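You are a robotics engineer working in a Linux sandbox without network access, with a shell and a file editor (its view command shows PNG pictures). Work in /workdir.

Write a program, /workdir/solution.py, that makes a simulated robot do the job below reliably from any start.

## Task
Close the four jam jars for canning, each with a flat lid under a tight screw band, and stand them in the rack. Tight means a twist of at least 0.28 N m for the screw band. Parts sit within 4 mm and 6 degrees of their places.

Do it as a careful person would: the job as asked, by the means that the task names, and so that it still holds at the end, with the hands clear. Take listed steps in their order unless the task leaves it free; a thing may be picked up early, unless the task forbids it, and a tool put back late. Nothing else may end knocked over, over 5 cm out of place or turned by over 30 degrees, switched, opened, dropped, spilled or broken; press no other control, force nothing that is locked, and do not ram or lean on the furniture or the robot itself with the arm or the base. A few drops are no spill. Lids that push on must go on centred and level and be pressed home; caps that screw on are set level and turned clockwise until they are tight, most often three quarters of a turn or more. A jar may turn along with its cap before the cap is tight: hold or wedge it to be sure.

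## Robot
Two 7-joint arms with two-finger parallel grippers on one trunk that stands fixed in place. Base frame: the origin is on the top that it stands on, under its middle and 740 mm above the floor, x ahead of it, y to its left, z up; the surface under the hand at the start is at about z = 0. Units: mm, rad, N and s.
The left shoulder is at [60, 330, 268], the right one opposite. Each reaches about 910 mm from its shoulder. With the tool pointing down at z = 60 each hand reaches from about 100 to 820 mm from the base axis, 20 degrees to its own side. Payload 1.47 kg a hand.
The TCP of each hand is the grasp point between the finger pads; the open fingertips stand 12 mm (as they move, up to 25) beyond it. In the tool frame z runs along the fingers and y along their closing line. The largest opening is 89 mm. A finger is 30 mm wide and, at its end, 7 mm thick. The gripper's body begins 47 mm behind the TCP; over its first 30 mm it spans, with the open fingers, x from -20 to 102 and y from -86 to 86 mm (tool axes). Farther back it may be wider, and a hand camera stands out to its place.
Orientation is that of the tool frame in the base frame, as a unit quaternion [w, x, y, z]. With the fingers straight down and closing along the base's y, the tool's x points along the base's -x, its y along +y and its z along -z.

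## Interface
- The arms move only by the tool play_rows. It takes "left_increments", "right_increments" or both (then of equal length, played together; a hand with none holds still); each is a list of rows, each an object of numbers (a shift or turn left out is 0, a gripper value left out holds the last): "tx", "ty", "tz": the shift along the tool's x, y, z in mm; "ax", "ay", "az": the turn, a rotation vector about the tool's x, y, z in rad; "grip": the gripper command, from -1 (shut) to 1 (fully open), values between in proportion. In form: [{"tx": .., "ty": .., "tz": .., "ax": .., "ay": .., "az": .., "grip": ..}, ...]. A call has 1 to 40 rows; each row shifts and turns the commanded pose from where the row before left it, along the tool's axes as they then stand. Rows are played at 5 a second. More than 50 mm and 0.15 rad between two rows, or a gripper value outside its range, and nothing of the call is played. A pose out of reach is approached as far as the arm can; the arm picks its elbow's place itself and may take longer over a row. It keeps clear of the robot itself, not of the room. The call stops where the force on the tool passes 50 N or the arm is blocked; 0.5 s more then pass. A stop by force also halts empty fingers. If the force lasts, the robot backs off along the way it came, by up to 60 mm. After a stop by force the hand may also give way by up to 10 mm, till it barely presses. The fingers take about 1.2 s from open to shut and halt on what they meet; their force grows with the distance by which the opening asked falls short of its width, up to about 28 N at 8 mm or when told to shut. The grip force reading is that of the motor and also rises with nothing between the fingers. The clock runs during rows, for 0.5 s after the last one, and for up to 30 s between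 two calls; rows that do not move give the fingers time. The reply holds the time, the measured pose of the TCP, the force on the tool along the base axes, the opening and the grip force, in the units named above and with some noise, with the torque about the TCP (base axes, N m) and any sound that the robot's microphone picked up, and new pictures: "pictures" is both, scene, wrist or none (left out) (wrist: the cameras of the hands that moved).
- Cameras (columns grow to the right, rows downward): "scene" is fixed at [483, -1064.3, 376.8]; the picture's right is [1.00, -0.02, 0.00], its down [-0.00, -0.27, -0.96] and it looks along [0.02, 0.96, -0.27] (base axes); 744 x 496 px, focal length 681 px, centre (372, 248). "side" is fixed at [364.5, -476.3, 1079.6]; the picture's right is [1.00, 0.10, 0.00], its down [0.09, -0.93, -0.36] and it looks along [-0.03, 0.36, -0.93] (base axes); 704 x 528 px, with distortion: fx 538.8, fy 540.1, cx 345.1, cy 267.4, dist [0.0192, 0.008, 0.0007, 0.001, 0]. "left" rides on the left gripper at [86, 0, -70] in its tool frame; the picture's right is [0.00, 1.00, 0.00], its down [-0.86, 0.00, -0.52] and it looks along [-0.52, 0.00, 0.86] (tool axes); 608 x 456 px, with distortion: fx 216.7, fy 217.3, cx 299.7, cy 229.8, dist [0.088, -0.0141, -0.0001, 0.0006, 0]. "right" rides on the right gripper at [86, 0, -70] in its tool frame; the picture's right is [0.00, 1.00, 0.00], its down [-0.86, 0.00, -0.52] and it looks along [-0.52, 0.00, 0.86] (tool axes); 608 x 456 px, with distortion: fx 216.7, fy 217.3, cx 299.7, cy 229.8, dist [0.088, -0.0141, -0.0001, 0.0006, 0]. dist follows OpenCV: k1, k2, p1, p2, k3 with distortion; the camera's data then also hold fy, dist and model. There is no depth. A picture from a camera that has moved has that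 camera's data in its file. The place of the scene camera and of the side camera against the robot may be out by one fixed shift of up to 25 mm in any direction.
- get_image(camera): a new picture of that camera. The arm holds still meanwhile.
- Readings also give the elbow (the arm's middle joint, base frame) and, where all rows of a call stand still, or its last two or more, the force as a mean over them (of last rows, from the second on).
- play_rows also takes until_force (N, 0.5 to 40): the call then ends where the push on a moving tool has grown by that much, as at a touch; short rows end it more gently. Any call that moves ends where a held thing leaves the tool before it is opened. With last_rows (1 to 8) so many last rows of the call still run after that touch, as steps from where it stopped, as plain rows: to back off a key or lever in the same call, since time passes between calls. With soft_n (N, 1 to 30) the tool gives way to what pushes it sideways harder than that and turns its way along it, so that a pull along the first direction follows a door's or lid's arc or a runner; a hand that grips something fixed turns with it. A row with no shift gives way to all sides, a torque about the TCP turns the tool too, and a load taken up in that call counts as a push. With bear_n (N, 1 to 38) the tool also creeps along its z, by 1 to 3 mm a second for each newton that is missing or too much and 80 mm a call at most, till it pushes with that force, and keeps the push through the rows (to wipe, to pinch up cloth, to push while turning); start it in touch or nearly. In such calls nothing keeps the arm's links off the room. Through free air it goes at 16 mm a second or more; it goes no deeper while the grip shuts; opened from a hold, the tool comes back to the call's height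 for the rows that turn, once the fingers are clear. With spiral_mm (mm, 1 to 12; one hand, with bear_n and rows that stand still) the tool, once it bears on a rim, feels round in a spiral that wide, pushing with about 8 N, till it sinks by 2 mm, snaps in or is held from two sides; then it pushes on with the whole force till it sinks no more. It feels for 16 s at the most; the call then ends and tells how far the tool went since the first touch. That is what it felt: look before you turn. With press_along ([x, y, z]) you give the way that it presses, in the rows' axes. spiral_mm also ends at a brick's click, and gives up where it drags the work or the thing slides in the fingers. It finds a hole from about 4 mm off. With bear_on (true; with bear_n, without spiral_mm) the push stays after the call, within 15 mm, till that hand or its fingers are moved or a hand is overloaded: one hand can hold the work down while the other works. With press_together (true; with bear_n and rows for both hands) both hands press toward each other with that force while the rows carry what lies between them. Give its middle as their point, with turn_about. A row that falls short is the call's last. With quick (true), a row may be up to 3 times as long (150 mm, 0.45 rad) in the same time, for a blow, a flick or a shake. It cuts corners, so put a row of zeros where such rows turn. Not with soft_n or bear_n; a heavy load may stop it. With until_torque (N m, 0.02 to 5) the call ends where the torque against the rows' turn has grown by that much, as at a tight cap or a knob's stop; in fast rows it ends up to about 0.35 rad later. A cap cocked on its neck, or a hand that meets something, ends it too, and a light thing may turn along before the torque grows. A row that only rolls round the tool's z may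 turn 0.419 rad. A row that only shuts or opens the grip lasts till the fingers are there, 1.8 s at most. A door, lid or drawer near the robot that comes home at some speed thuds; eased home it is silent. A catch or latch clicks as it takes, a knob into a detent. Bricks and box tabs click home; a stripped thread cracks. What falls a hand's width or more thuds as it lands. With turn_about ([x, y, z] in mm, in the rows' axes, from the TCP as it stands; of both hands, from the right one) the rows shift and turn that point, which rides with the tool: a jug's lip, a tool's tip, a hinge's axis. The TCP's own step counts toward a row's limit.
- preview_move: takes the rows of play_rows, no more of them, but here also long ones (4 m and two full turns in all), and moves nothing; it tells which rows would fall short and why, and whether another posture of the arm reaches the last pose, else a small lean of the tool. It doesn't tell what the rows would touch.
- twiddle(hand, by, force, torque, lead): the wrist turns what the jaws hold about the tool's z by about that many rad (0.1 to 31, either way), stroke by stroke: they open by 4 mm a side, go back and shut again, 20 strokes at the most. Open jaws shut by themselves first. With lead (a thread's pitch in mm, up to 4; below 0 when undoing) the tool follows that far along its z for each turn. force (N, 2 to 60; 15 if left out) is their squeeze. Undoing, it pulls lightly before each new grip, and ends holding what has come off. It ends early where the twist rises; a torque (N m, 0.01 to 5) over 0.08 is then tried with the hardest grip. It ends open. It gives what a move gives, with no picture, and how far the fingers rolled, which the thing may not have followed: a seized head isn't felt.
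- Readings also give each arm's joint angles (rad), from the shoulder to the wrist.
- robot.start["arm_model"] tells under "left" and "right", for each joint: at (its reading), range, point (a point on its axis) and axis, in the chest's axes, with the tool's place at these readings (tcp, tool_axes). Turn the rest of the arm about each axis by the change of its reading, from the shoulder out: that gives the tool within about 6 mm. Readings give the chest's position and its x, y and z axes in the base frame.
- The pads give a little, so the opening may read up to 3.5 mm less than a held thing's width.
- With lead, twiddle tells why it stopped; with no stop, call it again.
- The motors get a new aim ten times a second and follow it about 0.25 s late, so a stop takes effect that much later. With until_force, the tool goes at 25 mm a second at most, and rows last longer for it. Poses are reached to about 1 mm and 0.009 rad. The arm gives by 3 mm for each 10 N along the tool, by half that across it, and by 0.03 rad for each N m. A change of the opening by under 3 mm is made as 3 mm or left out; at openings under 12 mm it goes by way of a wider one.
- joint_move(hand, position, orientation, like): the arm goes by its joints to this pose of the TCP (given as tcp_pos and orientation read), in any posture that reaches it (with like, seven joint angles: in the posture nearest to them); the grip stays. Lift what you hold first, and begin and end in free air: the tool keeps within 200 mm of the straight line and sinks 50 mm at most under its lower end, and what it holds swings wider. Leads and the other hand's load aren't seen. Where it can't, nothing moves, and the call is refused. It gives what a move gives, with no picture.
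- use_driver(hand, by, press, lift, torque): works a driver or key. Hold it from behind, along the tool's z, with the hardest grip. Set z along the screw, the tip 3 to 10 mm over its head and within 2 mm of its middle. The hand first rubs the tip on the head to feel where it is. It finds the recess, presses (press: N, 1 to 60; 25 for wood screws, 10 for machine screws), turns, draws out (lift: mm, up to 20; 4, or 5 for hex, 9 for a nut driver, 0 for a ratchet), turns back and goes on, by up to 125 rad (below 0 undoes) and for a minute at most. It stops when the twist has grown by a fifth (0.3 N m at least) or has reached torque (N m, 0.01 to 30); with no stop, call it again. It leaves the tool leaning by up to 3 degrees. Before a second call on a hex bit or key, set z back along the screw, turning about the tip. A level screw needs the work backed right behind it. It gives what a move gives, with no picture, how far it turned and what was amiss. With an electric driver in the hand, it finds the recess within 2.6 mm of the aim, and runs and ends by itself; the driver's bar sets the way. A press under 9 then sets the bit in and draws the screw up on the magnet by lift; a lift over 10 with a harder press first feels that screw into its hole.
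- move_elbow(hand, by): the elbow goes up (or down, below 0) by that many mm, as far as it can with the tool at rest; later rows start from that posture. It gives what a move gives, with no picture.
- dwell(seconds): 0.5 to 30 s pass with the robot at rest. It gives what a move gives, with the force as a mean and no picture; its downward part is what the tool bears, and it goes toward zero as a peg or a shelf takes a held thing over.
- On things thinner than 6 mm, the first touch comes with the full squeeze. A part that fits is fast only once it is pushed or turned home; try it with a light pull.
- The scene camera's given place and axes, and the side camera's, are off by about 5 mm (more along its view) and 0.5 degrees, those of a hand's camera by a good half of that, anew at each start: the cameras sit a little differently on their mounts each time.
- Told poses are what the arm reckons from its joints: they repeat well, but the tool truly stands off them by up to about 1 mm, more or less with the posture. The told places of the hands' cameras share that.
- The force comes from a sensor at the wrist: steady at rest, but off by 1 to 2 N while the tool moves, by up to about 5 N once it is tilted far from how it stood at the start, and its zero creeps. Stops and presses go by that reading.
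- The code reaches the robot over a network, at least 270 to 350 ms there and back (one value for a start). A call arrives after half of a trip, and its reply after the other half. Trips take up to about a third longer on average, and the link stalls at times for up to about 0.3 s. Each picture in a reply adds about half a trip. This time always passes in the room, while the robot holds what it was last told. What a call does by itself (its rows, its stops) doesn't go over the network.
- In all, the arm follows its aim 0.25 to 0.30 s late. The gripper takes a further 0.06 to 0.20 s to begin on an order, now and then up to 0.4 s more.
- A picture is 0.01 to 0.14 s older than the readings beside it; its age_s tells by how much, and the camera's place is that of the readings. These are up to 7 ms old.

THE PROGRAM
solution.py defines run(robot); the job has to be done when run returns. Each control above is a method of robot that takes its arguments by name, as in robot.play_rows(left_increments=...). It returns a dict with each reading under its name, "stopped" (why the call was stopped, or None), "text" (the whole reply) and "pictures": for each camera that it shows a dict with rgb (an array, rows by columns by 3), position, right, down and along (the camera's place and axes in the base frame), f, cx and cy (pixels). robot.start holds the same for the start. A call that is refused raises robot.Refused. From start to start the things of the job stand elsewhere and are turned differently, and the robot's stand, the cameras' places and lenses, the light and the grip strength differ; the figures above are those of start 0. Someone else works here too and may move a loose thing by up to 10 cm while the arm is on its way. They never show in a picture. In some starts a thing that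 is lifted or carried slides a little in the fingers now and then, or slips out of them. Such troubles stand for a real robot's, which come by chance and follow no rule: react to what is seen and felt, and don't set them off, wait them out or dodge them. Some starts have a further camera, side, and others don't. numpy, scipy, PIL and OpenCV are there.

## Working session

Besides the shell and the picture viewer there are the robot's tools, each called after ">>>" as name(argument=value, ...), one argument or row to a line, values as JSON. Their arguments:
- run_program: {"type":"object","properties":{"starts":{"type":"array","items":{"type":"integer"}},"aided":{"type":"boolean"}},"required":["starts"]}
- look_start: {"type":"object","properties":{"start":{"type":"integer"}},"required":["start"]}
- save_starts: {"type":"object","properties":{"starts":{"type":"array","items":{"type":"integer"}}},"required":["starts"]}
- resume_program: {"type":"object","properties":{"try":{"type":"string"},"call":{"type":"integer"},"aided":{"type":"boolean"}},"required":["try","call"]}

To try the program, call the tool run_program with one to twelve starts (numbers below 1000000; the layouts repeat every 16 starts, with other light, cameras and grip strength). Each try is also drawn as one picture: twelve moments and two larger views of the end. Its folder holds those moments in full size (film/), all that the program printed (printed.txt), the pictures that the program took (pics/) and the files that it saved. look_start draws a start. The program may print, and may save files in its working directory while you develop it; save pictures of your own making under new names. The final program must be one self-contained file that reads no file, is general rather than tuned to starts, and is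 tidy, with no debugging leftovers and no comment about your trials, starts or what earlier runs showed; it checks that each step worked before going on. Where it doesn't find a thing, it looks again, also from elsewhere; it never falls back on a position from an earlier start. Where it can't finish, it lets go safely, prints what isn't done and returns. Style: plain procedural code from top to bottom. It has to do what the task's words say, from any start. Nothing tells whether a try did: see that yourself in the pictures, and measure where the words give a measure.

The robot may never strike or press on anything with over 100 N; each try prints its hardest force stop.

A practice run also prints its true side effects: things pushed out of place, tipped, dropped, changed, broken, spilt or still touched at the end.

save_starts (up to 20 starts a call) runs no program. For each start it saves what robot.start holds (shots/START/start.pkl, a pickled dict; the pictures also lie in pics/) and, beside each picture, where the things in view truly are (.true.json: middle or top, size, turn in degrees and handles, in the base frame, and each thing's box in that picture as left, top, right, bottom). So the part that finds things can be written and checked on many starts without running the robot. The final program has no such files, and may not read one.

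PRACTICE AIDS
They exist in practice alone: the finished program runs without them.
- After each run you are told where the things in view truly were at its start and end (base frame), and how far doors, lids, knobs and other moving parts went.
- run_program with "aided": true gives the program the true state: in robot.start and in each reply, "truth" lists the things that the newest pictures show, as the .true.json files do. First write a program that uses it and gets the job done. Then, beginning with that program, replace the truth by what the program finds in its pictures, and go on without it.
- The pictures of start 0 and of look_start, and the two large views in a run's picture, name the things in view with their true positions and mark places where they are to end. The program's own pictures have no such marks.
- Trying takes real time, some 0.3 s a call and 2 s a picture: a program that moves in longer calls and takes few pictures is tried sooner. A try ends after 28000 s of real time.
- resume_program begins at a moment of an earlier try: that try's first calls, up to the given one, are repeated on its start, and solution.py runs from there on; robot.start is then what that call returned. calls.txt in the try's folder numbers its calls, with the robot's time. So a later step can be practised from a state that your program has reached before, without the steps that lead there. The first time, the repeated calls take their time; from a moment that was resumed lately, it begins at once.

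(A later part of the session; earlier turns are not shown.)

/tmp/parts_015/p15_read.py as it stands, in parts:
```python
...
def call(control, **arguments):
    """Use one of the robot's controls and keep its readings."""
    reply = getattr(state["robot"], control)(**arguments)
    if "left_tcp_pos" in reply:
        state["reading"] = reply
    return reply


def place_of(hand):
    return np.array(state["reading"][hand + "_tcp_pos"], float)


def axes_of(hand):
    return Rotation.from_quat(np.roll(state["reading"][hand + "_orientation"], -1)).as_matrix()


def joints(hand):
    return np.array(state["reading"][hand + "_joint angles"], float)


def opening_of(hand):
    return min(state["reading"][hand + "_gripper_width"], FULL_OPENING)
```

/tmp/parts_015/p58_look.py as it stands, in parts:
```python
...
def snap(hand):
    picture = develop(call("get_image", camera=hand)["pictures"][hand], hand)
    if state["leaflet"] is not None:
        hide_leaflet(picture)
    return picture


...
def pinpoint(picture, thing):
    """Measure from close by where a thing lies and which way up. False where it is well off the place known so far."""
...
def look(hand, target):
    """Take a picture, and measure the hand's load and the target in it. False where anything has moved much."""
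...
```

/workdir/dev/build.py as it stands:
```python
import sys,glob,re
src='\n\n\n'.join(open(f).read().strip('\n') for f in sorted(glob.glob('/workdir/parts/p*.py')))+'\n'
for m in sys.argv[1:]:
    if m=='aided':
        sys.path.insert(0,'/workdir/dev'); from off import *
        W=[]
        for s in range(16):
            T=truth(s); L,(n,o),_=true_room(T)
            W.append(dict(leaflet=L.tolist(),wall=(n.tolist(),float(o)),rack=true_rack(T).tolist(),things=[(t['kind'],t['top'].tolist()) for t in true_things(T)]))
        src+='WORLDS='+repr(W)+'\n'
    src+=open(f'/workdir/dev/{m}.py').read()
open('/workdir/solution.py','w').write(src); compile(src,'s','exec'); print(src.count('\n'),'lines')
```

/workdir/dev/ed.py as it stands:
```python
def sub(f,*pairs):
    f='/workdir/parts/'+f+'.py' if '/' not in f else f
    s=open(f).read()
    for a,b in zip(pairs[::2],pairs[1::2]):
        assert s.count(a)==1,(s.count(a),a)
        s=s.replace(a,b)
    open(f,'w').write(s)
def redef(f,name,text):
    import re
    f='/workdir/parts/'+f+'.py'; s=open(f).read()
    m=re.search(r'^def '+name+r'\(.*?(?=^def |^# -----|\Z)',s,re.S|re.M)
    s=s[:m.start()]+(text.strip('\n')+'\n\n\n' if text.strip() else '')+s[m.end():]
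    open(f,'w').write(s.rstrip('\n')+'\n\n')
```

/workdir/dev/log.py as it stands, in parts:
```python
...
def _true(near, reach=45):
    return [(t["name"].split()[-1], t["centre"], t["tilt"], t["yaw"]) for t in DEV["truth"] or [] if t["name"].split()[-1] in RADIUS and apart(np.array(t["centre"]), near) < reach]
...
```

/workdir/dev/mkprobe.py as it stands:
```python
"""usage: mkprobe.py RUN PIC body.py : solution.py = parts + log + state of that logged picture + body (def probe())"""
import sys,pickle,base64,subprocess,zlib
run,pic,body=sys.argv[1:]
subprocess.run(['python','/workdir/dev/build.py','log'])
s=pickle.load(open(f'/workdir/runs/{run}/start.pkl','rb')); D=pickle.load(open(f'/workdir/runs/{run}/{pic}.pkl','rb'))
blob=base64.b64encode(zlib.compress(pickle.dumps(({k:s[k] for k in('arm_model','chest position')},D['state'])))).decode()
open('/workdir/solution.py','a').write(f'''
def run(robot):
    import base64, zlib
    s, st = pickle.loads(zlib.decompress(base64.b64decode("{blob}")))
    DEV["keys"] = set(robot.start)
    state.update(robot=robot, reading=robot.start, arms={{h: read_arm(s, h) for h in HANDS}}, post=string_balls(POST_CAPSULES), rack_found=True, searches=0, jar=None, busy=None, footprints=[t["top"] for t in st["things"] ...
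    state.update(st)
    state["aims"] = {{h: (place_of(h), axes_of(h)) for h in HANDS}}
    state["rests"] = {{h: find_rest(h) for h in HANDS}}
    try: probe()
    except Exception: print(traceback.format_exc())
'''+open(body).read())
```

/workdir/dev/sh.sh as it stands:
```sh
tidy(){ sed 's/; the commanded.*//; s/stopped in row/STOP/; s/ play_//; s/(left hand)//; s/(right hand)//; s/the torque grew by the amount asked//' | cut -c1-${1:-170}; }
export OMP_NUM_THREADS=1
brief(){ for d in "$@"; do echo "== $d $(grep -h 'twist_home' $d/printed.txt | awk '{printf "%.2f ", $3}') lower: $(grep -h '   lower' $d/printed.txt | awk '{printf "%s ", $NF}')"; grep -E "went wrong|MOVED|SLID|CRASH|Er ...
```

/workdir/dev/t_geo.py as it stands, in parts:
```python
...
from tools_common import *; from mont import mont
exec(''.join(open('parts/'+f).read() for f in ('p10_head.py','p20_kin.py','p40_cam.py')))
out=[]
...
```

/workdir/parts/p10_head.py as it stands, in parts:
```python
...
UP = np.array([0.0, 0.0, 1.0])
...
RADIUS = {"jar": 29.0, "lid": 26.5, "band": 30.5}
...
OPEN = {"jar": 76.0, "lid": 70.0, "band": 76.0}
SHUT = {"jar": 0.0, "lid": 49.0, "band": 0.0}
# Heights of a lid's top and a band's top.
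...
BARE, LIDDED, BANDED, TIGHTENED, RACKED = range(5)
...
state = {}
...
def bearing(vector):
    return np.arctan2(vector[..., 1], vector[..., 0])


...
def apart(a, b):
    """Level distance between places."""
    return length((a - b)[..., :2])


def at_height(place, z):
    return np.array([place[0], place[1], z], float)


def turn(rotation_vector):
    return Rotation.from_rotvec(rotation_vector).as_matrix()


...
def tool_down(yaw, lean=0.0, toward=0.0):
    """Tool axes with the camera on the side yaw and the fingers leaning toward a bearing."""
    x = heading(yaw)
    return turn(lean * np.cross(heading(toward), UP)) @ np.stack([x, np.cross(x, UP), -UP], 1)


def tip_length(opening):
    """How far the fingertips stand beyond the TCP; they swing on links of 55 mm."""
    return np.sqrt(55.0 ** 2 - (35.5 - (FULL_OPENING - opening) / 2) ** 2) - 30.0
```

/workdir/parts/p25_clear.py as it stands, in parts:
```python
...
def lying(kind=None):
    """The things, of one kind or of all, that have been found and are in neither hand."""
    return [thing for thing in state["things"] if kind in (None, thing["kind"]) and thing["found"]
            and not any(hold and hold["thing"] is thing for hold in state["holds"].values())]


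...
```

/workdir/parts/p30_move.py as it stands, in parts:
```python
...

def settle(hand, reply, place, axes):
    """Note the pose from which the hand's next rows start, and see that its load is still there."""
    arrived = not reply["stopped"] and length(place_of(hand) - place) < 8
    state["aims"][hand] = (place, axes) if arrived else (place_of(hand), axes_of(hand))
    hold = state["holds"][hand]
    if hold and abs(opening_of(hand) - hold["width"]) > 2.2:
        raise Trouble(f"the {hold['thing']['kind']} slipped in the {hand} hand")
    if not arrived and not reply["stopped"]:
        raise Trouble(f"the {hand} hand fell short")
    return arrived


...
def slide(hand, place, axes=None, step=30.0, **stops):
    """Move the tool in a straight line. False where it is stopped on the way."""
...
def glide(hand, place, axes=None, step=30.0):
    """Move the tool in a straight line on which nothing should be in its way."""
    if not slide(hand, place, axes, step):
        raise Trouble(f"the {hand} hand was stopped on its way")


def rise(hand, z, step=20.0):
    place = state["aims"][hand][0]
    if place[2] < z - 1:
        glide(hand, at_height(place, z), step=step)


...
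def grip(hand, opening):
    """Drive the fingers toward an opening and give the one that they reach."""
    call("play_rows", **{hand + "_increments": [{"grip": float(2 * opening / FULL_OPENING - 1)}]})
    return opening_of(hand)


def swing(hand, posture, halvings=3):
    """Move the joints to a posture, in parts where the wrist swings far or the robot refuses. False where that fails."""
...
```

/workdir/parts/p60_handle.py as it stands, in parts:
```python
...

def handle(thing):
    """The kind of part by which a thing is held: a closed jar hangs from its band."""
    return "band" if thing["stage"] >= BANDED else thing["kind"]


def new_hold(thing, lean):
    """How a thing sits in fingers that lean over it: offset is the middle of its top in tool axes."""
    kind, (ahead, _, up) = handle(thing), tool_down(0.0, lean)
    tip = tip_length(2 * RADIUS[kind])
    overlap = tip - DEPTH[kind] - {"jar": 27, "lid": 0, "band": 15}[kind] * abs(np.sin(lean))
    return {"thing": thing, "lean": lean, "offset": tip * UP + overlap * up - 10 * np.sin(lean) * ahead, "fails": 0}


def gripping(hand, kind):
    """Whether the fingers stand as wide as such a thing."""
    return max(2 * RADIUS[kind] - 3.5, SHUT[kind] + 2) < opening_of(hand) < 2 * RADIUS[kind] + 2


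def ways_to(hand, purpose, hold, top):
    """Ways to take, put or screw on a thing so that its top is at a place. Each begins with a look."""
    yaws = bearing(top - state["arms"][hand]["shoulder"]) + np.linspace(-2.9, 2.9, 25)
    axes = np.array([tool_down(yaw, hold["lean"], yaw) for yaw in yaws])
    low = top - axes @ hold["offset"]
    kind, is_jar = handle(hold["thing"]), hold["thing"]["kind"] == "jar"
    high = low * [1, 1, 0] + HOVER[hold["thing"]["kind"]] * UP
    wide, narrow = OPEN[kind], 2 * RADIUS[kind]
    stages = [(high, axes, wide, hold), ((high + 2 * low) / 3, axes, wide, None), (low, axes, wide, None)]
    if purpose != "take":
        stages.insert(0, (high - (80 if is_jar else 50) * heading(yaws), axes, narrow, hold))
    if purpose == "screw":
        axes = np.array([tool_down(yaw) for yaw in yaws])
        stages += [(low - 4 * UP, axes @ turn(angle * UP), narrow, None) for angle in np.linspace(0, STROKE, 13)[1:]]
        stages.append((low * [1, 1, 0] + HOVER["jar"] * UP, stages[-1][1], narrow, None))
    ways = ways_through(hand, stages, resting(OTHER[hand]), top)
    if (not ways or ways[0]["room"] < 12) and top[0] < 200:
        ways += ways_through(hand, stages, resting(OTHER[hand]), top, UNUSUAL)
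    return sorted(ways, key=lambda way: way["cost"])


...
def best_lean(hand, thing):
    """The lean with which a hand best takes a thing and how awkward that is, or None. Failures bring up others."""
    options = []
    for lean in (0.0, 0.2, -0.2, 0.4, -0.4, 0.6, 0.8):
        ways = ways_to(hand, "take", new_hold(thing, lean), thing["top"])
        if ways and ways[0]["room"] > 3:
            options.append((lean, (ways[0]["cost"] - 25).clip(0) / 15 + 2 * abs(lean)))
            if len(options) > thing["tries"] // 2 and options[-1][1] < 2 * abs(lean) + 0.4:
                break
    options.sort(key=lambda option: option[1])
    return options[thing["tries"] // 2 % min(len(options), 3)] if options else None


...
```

View /workdir/view/m.png

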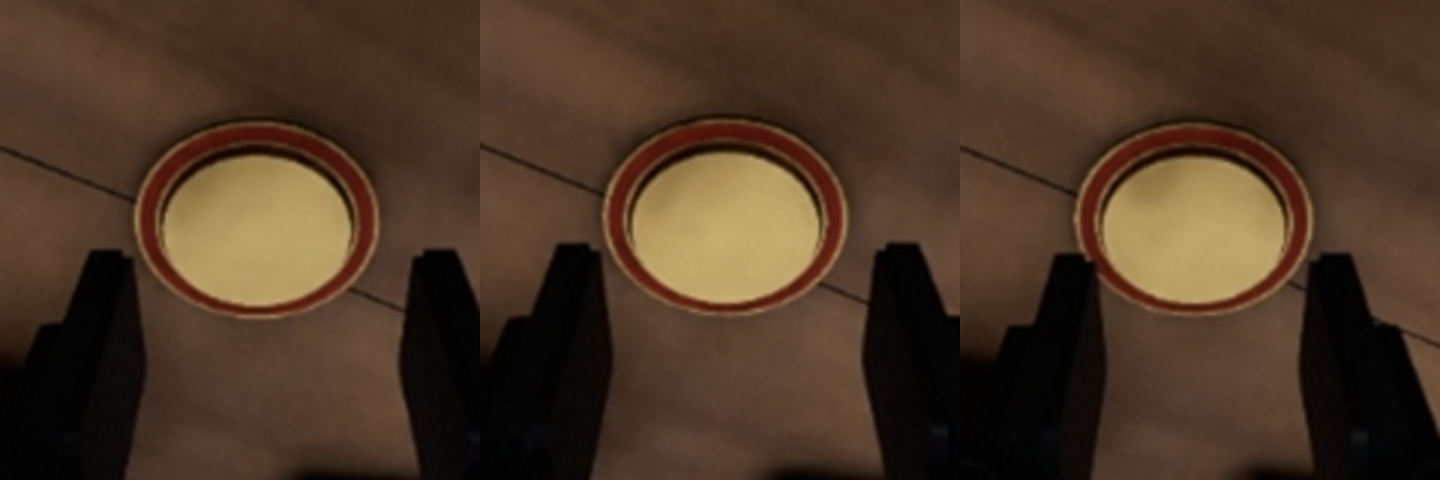

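```bash
cd /workdir/dev; cat > /tmp/body.py <<'E'
def probe():
    hand = "left"; lid = min(lying("lid"), key=lambda t: apart(t["top"], place_of(hand)))
    for width, shut, tip in ((53, 49, -1.3), (53, 49, -2.3), (53, 49, -3.3), (53, 49, -4.5), (53, 51, -2.3)):
        pinpoint(snap(hand), lid)
        print("TRY", width, shut, tip)
        low = at_height(lid["top"], tip_length(width) + tip)
        glide(hand, low + 20 * UP); slide(hand, low, step=4, until_force=6)
        grip(hand, shut); glide(hand, low + 25 * UP)
        slide(hand, low + 3 * UP, step=4, until_force=4); grip(hand, 70); rise(hand, 135)
    print(" " * 2500)
E
python mkprobe.py 015_start6 p033 /tmp/body.py
```

```text
1917 lines
```

>>> resume_program(
  try="015_start6",
  call=174,
  aided=true,
)

```text
start 6: the program ran to its end; ended at 424 s after 40 calls; force stops 0; side effects: none; picture: runs/017_start6/film.png
truly, at the start (base frame, mm): canning rack middle [287.0, 60.0, 27.0], turned 154.0 degrees; strawberry jam jar middle [688.0, 380.0, 38.0], turned -164.0 degrees; flat lid middle [522.0, 242.0, 22.0], turned -135.0 degrees; strawberry jam jar middle [196.0, -115.0, 38.0], turned -2.0 degrees; flat lid middle [112.0, -168.0, 22.0], turned -135.0 degrees; strawberry jam jar middle [372.0, 257.0, 38.0], turned -102.0 degrees; flat lid middle [454.0, 310.0, 22.0], turned -135.0 degrees; strawberry jam jar middle [-95.0, -195.0, 38.0], turned -146.0 degrees; flat lid middle [44.0, -100.0, 22.0], turned -135.0 degrees; screw band middle [595.0, 144.0, 7.0], turned -54.0 degrees; screw band middle [236.0, -306.0, 7.0], turned 157.0 degrees; screw band middle [484.0, 407.0, 7.0], turned 69.0 degrees; screw band middle [145.0, -229.0, 7.0], turned -4.0 degrees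; leaflet middle [548.0, -164.0, 133.0], turned -137.0 degrees
truly, at the end (base frame, mm): canning rack middle [287.0, 60.0, 27.0], turned 154.0 degrees; strawberry jam jar middle [688.0, 380.0, 38.0], turned -164.0 degrees; flat lid middle [482.0, 78.0, 2.0], turned -141.0 degrees; strawberry jam jar middle [196.0, -115.0, 38.0], turned -2.0 degrees; flat lid middle [112.0, -168.0, 22.0], turned -135.0 degrees; strawberry jam jar middle [372.0, 257.0, 38.0], turned -102.0 degrees; flat lid middle [454.0, 310.0, 22.0], turned -135.0 degrees; strawberry jam jar middle [435.0, 166.0, 38.0], turned 17.0 degrees; flat lid middle [44.0, -100.0, 22.0], turned -135.0 degrees; screw band middle [595.0, 144.0, 7.0], turned -54.0 degrees; screw band middle [236.0, -306.0, 7.0], turned 157.0 degrees; screw band middle [300.0, -134.0, 7.0], turned 111.0 degrees; screw band middle [145.0, -229.0, 7.0], turned -4.0 degrees; leaflet middle [548.0, -164.0, 133.0], turned -137.0 degrees
```

```bash
cd /workdir; . dev/sh.sh; cat runs/017_start6/printed.txt | grep -E "TRY|pin|grip0.1|force6|x1 " | tidy 150
```

```text
   pin lid UPTURNED [480.8  75.8   5. ] by [-1.2  0.8  0. ] [('lid', [480.0, 76.0, 2.0], 180, -143.0)]
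TRY 53 49 -1.3
  [3] l x5 force6 t=362.9 p=[480.7, 74.7, 21.0] yaw=-17 F=[0.2, -0.3, -0.1] Tz=0.0 w=69.4  
  [4] l grip0.10 t=365.4 p=[482.2, 74.0, 25.1] yaw=-17 F=[-0.26, -0.93, 4.07] Tz=0.01 w=49.1 STOP 1 : the held thing left the tool
  [5] l x1 t=366.5 p=[481.9, 74.8, 48.2] yaw=-17 F=[-0.1, -0.3, -0.1] Tz=0.0 w=48.8  
   pin lid UPTURNED [482.2  77.    5. ] by [1.4 1.2 0. ] [('lid', [481.0, 77.0, 2.0], 180, -141.0)]
TRY 53 49 -2.3
  [11] l x5 force6 t=376.6 p=[483.3, 75.0, 22.4] yaw=-17 F=[0.0, 0.4, 0.0] Tz=0.0 w=69.8  
  [12] l grip0.10 t=378.8 p=[484.4, 75.3, 24.6] yaw=-17 F=[-0.81, 0.02, 4.33] Tz=0.01 w=49.1  
  [13] l x1 t=379.8 p=[482.9, 75.7, 46.9] yaw=-17 F=[0.0, 0.1, 0.1] Tz=0.0 w=48.8  
   pin lid UPTURNED [483.2  79.6   5. ] by [1.  2.6 0. ] [('lid', [482.0, 80.0, 2.0], 180, -141.0)]
TRY 53 49 -3.3
  [19] l x5 force6 t=389.4 p=[484.0, 77.9, 21.1] yaw=-17 F=[0.1, 0.3, -0.1] Tz=0.0 w=69.8  
  [20] l grip0.10 t=391.9 p=[485.3, 75.8, 25.0] yaw=-17 F=[-0.17, -0.3, 4.19] Tz=0.01 w=49.9 STOP 1 : the held thing left the tool
  [21] l x1 t=392.9 p=[484.9, 76.5, 49.4] yaw=-17 F=[0.2, 0.2, 0.0] Tz=0.01 w=49.9  
   pin lid UPTURNED [484.5  82.    5. ] by [1.3 2.4 0. ] [('lid', [484.0, 82.0, 2.0], 180, -140.0)]
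TRY 53 49 -4.5
  [27] l x6 force6 t=402.9 p=[486.7, 78.8, 23.3] yaw=-17 F=[0.3, 0.4, -0.3] Tz=0.0 w=69.8  
  [28] l grip0.10 t=405.0 p=[486.9, 78.7, 25.2] yaw=-17 F=[0.36, 0.43, 2.64] Tz=0.01 w=49.1  
  [29] l x1 t=406.1 p=[485.3, 78.4, 48.3] yaw=-17 F=[0.5, 0.0, 0.0] Tz=0.0 w=48.8  
   pin lid UPTURNED [483.   78.1   5. ] by [-1.5 -3.9  0. ] [('lid', [482.0, 78.0, 2.0], 180, -141.0)]
TRY 53 51 -2.3
  [35] l x5 force6 t=415.8 p=[485.0, 74.9, 25.4] yaw=-17 F=[0.2, 0.2, -0.3] Tz=0.0 w=69.8  
  [36] l grip0.15 t=417.4 p=[485.0, 74.9, 25.4] yaw=-17 F=[0.21, 0.18, -0.07] Tz=0.0 w=50.7  
  [37] l x1 t=418.5 p=[483.8, 74.6, 50.3] yaw=-17 F=[0.1, 0.2, -0.2] Tz=0.0 w=50.7  
```

```bash
cd /workdir/dev; cat > /tmp/body.py <<'E'
def probe():
    hand = "left"; lid = min(lying("lid"), key=lambda t: apart(t["top"], place_of(hand))); home = joints(hand)
    for shut, tip, bear in ((49, -3, 0), (49, -7, 0), (51.5, -0.5, 0), (51.5, -2.5, 0), (52.2, -1.5, 0), (50, -3, 15), (0, -3, 15)):
        pinpoint(snap(hand), lid)
        print("TRY", shut, tip, bear)
        low = at_height(lid["top"], tip_length(53) + tip)
        glide(hand, low + 20 * UP); slide(hand, low, step=4)
        if bear: call("play_rows", left_increments=[{}] * 8 + [{"grip": 2 * shut / 89 - 1}] + [{}] * 4, bear_n=bear); state["aims"][hand] = (place_of(hand), axes_of(hand))
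        else: grip(hand, shut)
        slide(hand, low + 25 * UP, step=5); snap(hand); print("  held?", _true(place_of(hand)))
        slide(hand, at_height(low, 22), step=4, until_force=3); grip(hand, 70); rise(hand, 100); swing(hand, home)
    print(" " * 2500)
E
python mkprobe.py 015_start6 p033 /tmp/body.py
```

```text
1917 lines
```

>>> resume_program(
  try="015_start6",
  call=174,
  aided=true,
)

```text
start 6: the program ran to its end; ended at 468 s after 70 calls; force stops 0; side effects: none; picture: runs/018_start6/film.png
truly, at the start (base frame, mm): canning rack middle [287.0, 60.0, 27.0], turned 154.0 degrees; strawberry jam jar middle [688.0, 380.0, 38.0], turned -164.0 degrees; flat lid middle [522.0, 242.0, 22.0], turned -135.0 degrees; strawberry jam jar middle [196.0, -115.0, 38.0], turned -2.0 degrees; flat lid middle [112.0, -168.0, 22.0], turned -135.0 degrees; strawberry jam jar middle [372.0, 257.0, 38.0], turned -102.0 degrees; flat lid middle [454.0, 310.0, 22.0], turned -135.0 degrees; strawberry jam jar middle [-95.0, -195.0, 38.0], turned -146.0 degrees; flat lid middle [44.0, -100.0, 22.0], turned -135.0 degrees; screw band middle [595.0, 144.0, 7.0], turned -54.0 degrees; screw band middle [236.0, -306.0, 7.0], turned 157.0 degrees; screw band middle [484.0, 407.0, 7.0], turned 69.0 degrees; screw band middle [145.0, -229.0, 7.0], turned -4.0 degrees; leaflet middle [548.0, -164.0, 133.0], turned -137.0 degrees
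truly, at the end (base frame, mm): canning rack middle [287.0, 60.0, 27.0], turned 154.0 degrees; strawberry jam jar middle [688.0, 380.0, 38.0], turned -164.0 degrees; flat lid middle [483.0, 90.0, 2.0], turned -140.0 degrees; strawberry jam jar middle [196.0, -115.0, 38.0], turned -2.0 degrees; flat lid middle [112.0, -168.0, 22.0], turned -135.0 degrees; strawberry jam jar middle [372.0, 257.0, 38.0], turned -102.0 degrees; flat lid middle [454.0, 310.0, 22.0], turned -135.0 degrees; strawberry jam jar middle [435.0, 166.0, 38.0], turned 17.0 degrees; flat lid middle [44.0, -100.0, 22.0], turned -135.0 degrees; screw band middle [595.0, 144.0, 7.0], turned -54.0 degrees; screw band middle [236.0, -306.0, 7.0], turned 157.0 degrees; screw band middle [300.0, -134.0, 7.0], turned 111.0 degrees; screw band middle [145.0, -229.0, 7.0], turned -4.0 degrees; leaflet middle [548.0, -164.0, 133.0], turned -137.0 degrees
```

```bash
cd /workdir; . dev/sh.sh; cat runs/018_start6/printed.txt | grep -B3 -E "held\?" | grep -v picture | tidy 130
```

```text
  [4] l grip0.10 t=365.6 p=[482.2, 72.1, 26.1] yaw=-17 F=[-0.85, -0.94, 6.35] Tz=0.04 w=46.4  
  [5] l x6 t=366.9 p=[481.1, 74.2, 30.5] yaw=-17 F=[0.2, 0.3, 0.0] Tz=-0.01 w=43.3 STOP 3 : the held thing left the tool
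  held? [('lid', [480.0, 77.0, 2.0], 180, -142.0)]
--
  [14] l grip0.10 t=380.4 p=[483.5, 72.8, 24.9] yaw=-18 F=[-4.05, -0.06, 14.75] Tz=0.08 w=48.0  
  [15] l x6 t=382.4 p=[483.3, 74.8, 26.0] yaw=-17 F=[-0.6, 0.8, 2.9] Tz=0.0 w=45.2 STOP 2 : the held thing left the tool
  held? [('lid', [480.0, 76.0, 2.0], 180, -141.0)]
--
  [24] l grip0.16 t=394.4 p=[480.4, 73.7, 23.3] yaw=-17 F=[-0.64, -0.15, 2.23] Tz=-0.03 w=51.9  
  [25] l x6 t=396.5 p=[479.7, 74.1, 46.2] yaw=-17 F=[0.1, 0.5, 0.1] Tz=0.0 w=51.5  
  held? [('lid', [480.0, 75.0, 2.0], 180, -141.0)]
--
  [34] l grip0.16 t=409.8 p=[481.7, 73.1, 23.3] yaw=-17 F=[-1.05, -0.84, 4.34] Tz=0.01 w=52.3  
  [35] l x6 t=411.9 p=[481.1, 75.0, 44.4] yaw=-17 F=[-0.1, 0.1, -0.5] Tz=0.0 w=51.5  
  held? [('lid', [479.0, 76.0, 2.0], 180, -141.0)]
--
  [44] l grip0.17 t=425.0 p=[479.7, 74.3, 23.1] yaw=-17 F=[-0.45, -0.78, 2.32] Tz=0.01 w=52.3  
  [45] l x6 t=427.0 p=[479.6, 76.4, 45.7] yaw=-17 F=[0.1, 0.3, 0.0] Tz=0.0 w=51.9  
  held? [('lid', [479.0, 77.0, 2.0], 180, -141.0)]
--
  [54] l x13 t=442.5 p=[483.5, 74.8, 24.5] yaw=-17 F=[-4.38, 0.84, 15.34] Tz=0.03 w=50.7 STOP 13 : the held thing left the tool
  [55] l x5 t=444.4 p=[479.7, 77.3, 42.4] yaw=-17 F=[0.5, 0.0, 0.1] Tz=0.0 w=50.3  
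  held? [('lid', [480.0, 78.0, 2.0], 180, -140.0)]
--
  [64] l x13 t=459.7 p=[484.2, 73.9, 25.2] yaw=-17 F=[-3.35, 0.72, 15.17] Tz=0.01 w=46.4  
  [65] l x4 t=461.4 p=[481.9, 76.2, 29.4] yaw=-17 F=[0.4, 0.2, 0.1] Tz=0.0 w=0.0 STOP 2 : the held thing left the tool
  held? [('lid', [482.0, 89.0, 2.0], 180, -139.0)]
```

```bash
cd /workdir/dev; cat > /tmp/body.py <<'E'
def probe():
    hand = "left"; lid = min(lying("lid"), key=lambda t: apart(t["top"], place_of(hand))); home = joints(hand); axes = state["aims"][hand][1]
    for roll, lean, yaw in ((0.015, 0, 0), (-0.015, 0, 0), (0.03, 0, 0), (-0.03, 0, 0), (0, 0, 1.57), (0, 0.5, 0), (0, 0.9, 0)):
        pinpoint(snap(hand), lid)
        y = bearing(axes[:, 0]) + yaw; A = tool_down(y, lean, y) @ turn([roll, 0, 0])
        low = lid["top"] - A @ new_hold(lid, lean)["offset"]; low[2] = tip_length(53) * np.cos(lean) + 15 * np.sin(lean) - 1
        glide(hand, low + 20 * UP, A); slide(hand, low, step=4)
        grip(hand, 50); tq = np.array(state["reading"]["left_torque"]) @ A; ax = axes_of(hand)[2]
        slide(hand, low + 25 * UP, step=5); snap(hand); print("  held?", roll, lean, yaw, _true(place_of(hand)), tq * 100, ax * 100)
        slide(hand, low, step=4, until_force=3); grip(hand, 70); rise(hand, 100); swing(hand, home)
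    print(" " * 2500)
E
python mkprobe.py 015_start6 p033 /tmp/body.py
```

```text
1917 lines
```

>>> resume_program(
  try="015_start6",
  call=174,
  aided=true,
)

```text
start 6: the program ran to its end; ended at 464 s after 63 calls; force stops 0; side effects: jam jar4 is still touched; picture: runs/019_start6/film.png
truly, at the start (base frame, mm): canning rack middle [287.0, 60.0, 27.0], turned 154.0 degrees; strawberry jam jar middle [688.0, 380.0, 38.0], turned -164.0 degrees; flat lid middle [522.0, 242.0, 22.0], turned -135.0 degrees; strawberry jam jar middle [196.0, -115.0, 38.0], turned -2.0 degrees; flat lid middle [112.0, -168.0, 22.0], turned -135.0 degrees; strawberry jam jar middle [372.0, 257.0, 38.0], turned -102.0 degrees; flat lid middle [454.0, 310.0, 22.0], turned -135.0 degrees; strawberry jam jar middle [-95.0, -195.0, 38.0], turned -146.0 degrees; flat lid middle [44.0, -100.0, 22.0], turned -135.0 degrees; screw band middle [595.0, 144.0, 7.0], turned -54.0 degrees; screw band middle [236.0, -306.0, 7.0], turned 157.0 degrees; screw band middle [484.0, 407.0, 7.0], turned 69.0 degrees; screw band middle [145.0, -229.0, 7.0], turned -4.0 degrees; leaflet middle [548.0, -164.0, 133.0], turned -137.0 degrees
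truly, at the end (base frame, mm): canning rack middle [287.0, 60.0, 27.0], turned 154.0 degrees; strawberry jam jar middle [688.0, 380.0, 38.0], turned -164.0 degrees; flat lid middle [486.0, 87.0, 2.0], turned -141.0 degrees; strawberry jam jar middle [196.0, -115.0, 38.0], turned -2.0 degrees; flat lid middle [112.0, -168.0, 22.0], turned -135.0 degrees; strawberry jam jar middle [372.0, 257.0, 38.0], turned -102.0 degrees; flat lid middle [454.0, 310.0, 22.0], turned -135.0 degrees; strawberry jam jar middle [434.0, 168.0, 38.0], turned 17.0 degrees; flat lid middle [44.0, -100.0, 22.0], turned -135.0 degrees; screw band middle [595.0, 144.0, 7.0], turned -54.0 degrees; screw band middle [236.0, -306.0, 7.0], turned 157.0 degrees; screw band middle [300.0, -134.0, 7.0], turned 111.0 degrees; screw band middle [145.0, -229.0, 7.0], turned -4.0 degrees; leaflet middle [548.0, -164.0, 133.0], turned -137.0 degrees
 yaw=73 F=[0.4, 0.2, 0.2] Tz=0.0 w=51.9 stopped in row 7 (left hand): F; the commanded pose now lies on the row's line, as far along as the tool got 
  [48] l play_ grip0.57 t=437.8 p=[485.9, 86.5, 23.3] yaw=73 F=[0.24, 0.12, 0.12] Tz=0.0 w=69.8  
  [49] l play_ x4 t=439.4 p=[485.5, 86.7, 99.8] yaw=73 F=[0.2, 0.2, 0.2] Tz=0.01 w=69.8  
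  [50] l joint t=442.1 p=[482.5, 76.6, 135.4] yaw=-17 F=[0.3, 0.2, 0.4] Tz=0.0 w=69.8  
  [51] picture p011 left
   pin lid UPTURNED [486.   86.6   5. ] by [ 0.2 -0.1  0. ] [('lid', [485.0, 86.0, 2.0], 180, -141.0)]
  [52] l play_ x5 t=444.6 p=[480.8, 88.2, 46.9] yaw=-17 F=[0.3, 0.0, 0.3] Tz=-0.02 w=69.8  
  [53] l play_ x6 t=446.7 p=[480.6, 88.2, 26.1] yaw=-17 F=[0.8, -0.3, 0.5] Tz=-0.01 w=69.8  
  [54] l play_ grip0.12 t=448.2 p=[480.2, 86.8, 28.1] yaw=-17 F=[-0.35, -1.25, 3.35] Tz=-0.01 w=50.3  
  [55] l play_ x6 t=450.3 p=[480.7, 88.9, 51.4] yaw=-17 F=[0.3, -0.4, 0.0] Tz=0.02 w=49.9  
  [56] picture p012 left
  held? 0 0.5 0 [('lid', [486.0, 87.0, 2.0], 180, -141.0)] [ -6.1 -10.6  -2.2] [ 47.9   0.2 -87.8]
  [57] l play_ x7 force3 t=453.3 p=[480.4, 88.0, 28.3] yaw=-17 F=[0.3, 0.2, 0.7] Tz=-0.01 w=49.9 stopped in row 7 (left hand): F; the commanded pose now lies on the row's line, as far along as the tool got 
  [58] l play_ grip0.57 t=454.8 p=[480.4, 88.0, 28.2] yaw=-17 F=[0.4, 0.01, 0.45] Tz=-0.01 w=69.8  
  [59] l play_ x4 t=456.5 p=[480.2, 88.6, 100.0] yaw=-17 F=[0.4, -0.2, 0.2] Tz=0.0 w=69.8  
  [60] l joint t=458.0 p=[512.9, 106.2, 113.7] yaw=-16 F=[0.4, -0.3, 0.2] Tz=0.01 w=69.8  
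  [61] l joint t=459.5 p=[482.0, 76.5, 135.0] yaw=-18 F=[0.2, 0.3, 0.3] Tz=0.0 w=69.8  
  [62] picture p013 left
   pin lid UPTURNED [487.   86.6   5. ] by [ 1. -0.  0.] [('lid', [486.0, 87.0, 2.0], 180, -141.0)]
  [63] l play_ x8 t=463.3 p=[479.1, 87.3, 56.2] yaw=-19 F=[0.7, -2.5, 27.3] Tz=0.02 w=69.8  
Traceback (most recent call last):
  File "solution.py", line 1927, in run
    try: probe()
         ~~~~~^^
  File "solution.py", line 1935, in probe
    glide(hand, low + 20 * UP, A); slide(hand, low, step=4)
    ~~~~~^^^^^^^^^^^^^^^^^^^^^^^^
  File "solution.py", line 570, in glide
    if not slide(hand, place, axes, step):
           ~~~~~^^^^^^^^^^^^^^^^^^^^^^^^^
  File "solution.py", line 565, in slide
    return settle(hand, call("play_rows", **{hand + "_increments": rows}, **stops), place, axes)
  File "solution.py", line 547, in settle
    raise Trouble(f"the {hand} hand fell short")
<run_path>.Trouble: the left hand fell short
```

```bash
cd /workdir; . dev/sh.sh; cat runs/019_start6/printed.txt | grep -B3 -E "held\?" | grep -v picture | tidy 130
```

```text
  [4] l grip0.12 t=365.8 p=[482.1, 73.2, 25.0] yaw=-17 F=[-0.38, -0.12, 3.52] Tz=0.0 w=50.3 STOP 1 : the held thing left the tool
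  [5] l x6 t=367.9 p=[482.2, 74.1, 49.0] yaw=-17 F=[-0.1, -0.1, 0.0] Tz=0.0 w=50.3  
  held? 0.015 0 0 [('lid', [482.0, 79.0, 2.0], 180, -142.0)] [ 2.1  3.5 -0.1] [  -0.2   -1.6 -100. ]
--
  [14] l grip0.12 t=381.3 p=[484.2, 77.8, 25.8] yaw=-17 F=[-0.23, 0.81, 4.18] Tz=-0.01 w=50.3 STOP 1 : the held thing left the too
  [15] l x6 t=383.6 p=[483.8, 77.9, 51.3] yaw=-17 F=[-0.1, 0.1, -0.2] Tz=0.0 w=50.3  
  held? -0.015 0 0 [('lid', [482.0, 81.0, 2.0], 180, -140.0)] [-1.4  8.8  1.1] [   0.3    0.8 -100. ]
--
  [24] l grip0.12 t=397.7 p=[484.1, 81.2, 24.5] yaw=-17 F=[-0.61, 0.01, 3.99] Tz=0.01 w=49.9 STOP 1 : the held thing left the tool
  [25] l x6 t=399.8 p=[483.9, 81.0, 49.5] yaw=-17 F=[0.2, 0.0, -0.2] Tz=0.0 w=49.5  
  held? 0.03 0 0 [('lid', [484.0, 86.0, 2.0], 180, -141.0)] [-0.9 -2.9 -0.9] [   0.1   -3.1 -100. ]
--
  [34] l grip0.12 t=413.5 p=[487.6, 85.6, 24.7] yaw=-17 F=[0.03, 0.61, 4.44] Tz=-0.03 w=50.7  
  [35] l x6 t=415.6 p=[486.0, 86.6, 47.0] yaw=-17 F=[0.0, 0.0, -0.1] Tz=0.0 w=50.3  
  held? -0.03 0 0 [('lid', [484.0, 87.0, 2.0], 180, -140.0)] [8.5 3.6 3.1] [   0.4    2.8 -100. ]
--
  [44] l grip0.12 t=431.1 p=[487.0, 86.1, 23.3] yaw=73 F=[0.27, 0.17, 2.36] Tz=-0.02 w=51.9  
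  [45] l x6 t=433.2 p=[486.0, 86.5, 47.0] yaw=73 F=[0.4, 0.1, 0.0] Tz=0.0 w=51.9  
  held? 0 0 1.57 [('lid', [485.0, 87.0, 26.0], 180, -141.0)] [6.9 2.  2. ] [  -0.1    0.2 -100. ]
--
  [54] l grip0.12 t=448.2 p=[480.2, 86.8, 28.1] yaw=-17 F=[-0.35, -1.25, 3.35] Tz=-0.01 w=50.3  
  [55] l x6 t=450.3 p=[480.7, 88.9, 51.4] yaw=-17 F=[0.3, -0.4, 0.0] Tz=0.02 w=49.9  
  held? 0 0.5 0 [('lid', [486.0, 87.0, 2.0], 180, -141.0)] [ -6.1 -10.6  -2.2] [ 47.9   0.2 -87.8]
```

```bash
cd /workdir/dev; cat > _e.py <<'E'
from ed import *
sub('p10_head','"lid": 49.0, "band": 0.0}','"lid": 50.0, "band": 0.0}')
redef('p60_handle','gripping','')
redef('p60_handle','handle','')
sub('p30_move','''def settle(hand''','''def handle(thing):
    """The kind of part by which a thing is held: a closed jar hangs from its band."""
    return "band" if thing["stage"] >= BANDED else thing["kind"]


def gripping(hand, kind):
    """Whether the fingers stand as wide as such a thing."""
    return max(2 * RADIUS[kind] - 3.5, SHUT[kind] + 1.3) < opening_of(hand) < 2 * RADIUS[kind] + 2


def settle(hand''','if hold and abs(opening_of(hand) - hold["width"]) > 2.2:','if hold and (abs(opening_of(hand) - hold["width"]) > 2.2 or not gripping(hand, handle(hold["thing"]))):')
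sub('p60_handle','''    return sorted(ways, key=lambda way: way["cost"])''','''    tries = hold["thing"]["tries"]
    return sorted(ways, key=lambda way: way["cost"] + 10 * (tries > 1) * np.cos(2 * yaws[way["choice"]] + 2.4 * tries))''',
'''top is at a place. Each begins with a look."""''','''top is at a place.

    Each begins with a look. After a miss, the fingers come from another side.
    """''',
'''    options = []
    for lean in (0.0,''','''    options, rank = [], 0 if thing["upturned"] else thing["tries"] // 2
    for lean in (0.0,''','len(options) > thing["tries"] // 2 and','len(options) > rank and','options[thing["tries"] // 2 % min','options[rank % min')
E
python _e.py; . ./sh.sh; (python fake.py 0 1 2 3 | grep -E "moves" &  python fake.py 6 11 13 | grep moves; wait); python build.py log flip
```

```text
0  35s moves 71
1  20s moves 79
2  39s moves 77
3  18s moves 56
6  59s moves 115
11  40s moves 95
13  38s moves 71
1937 lines
```

```bash
cd /workdir; python dev/build.py log
```

```text
1921 lines
```

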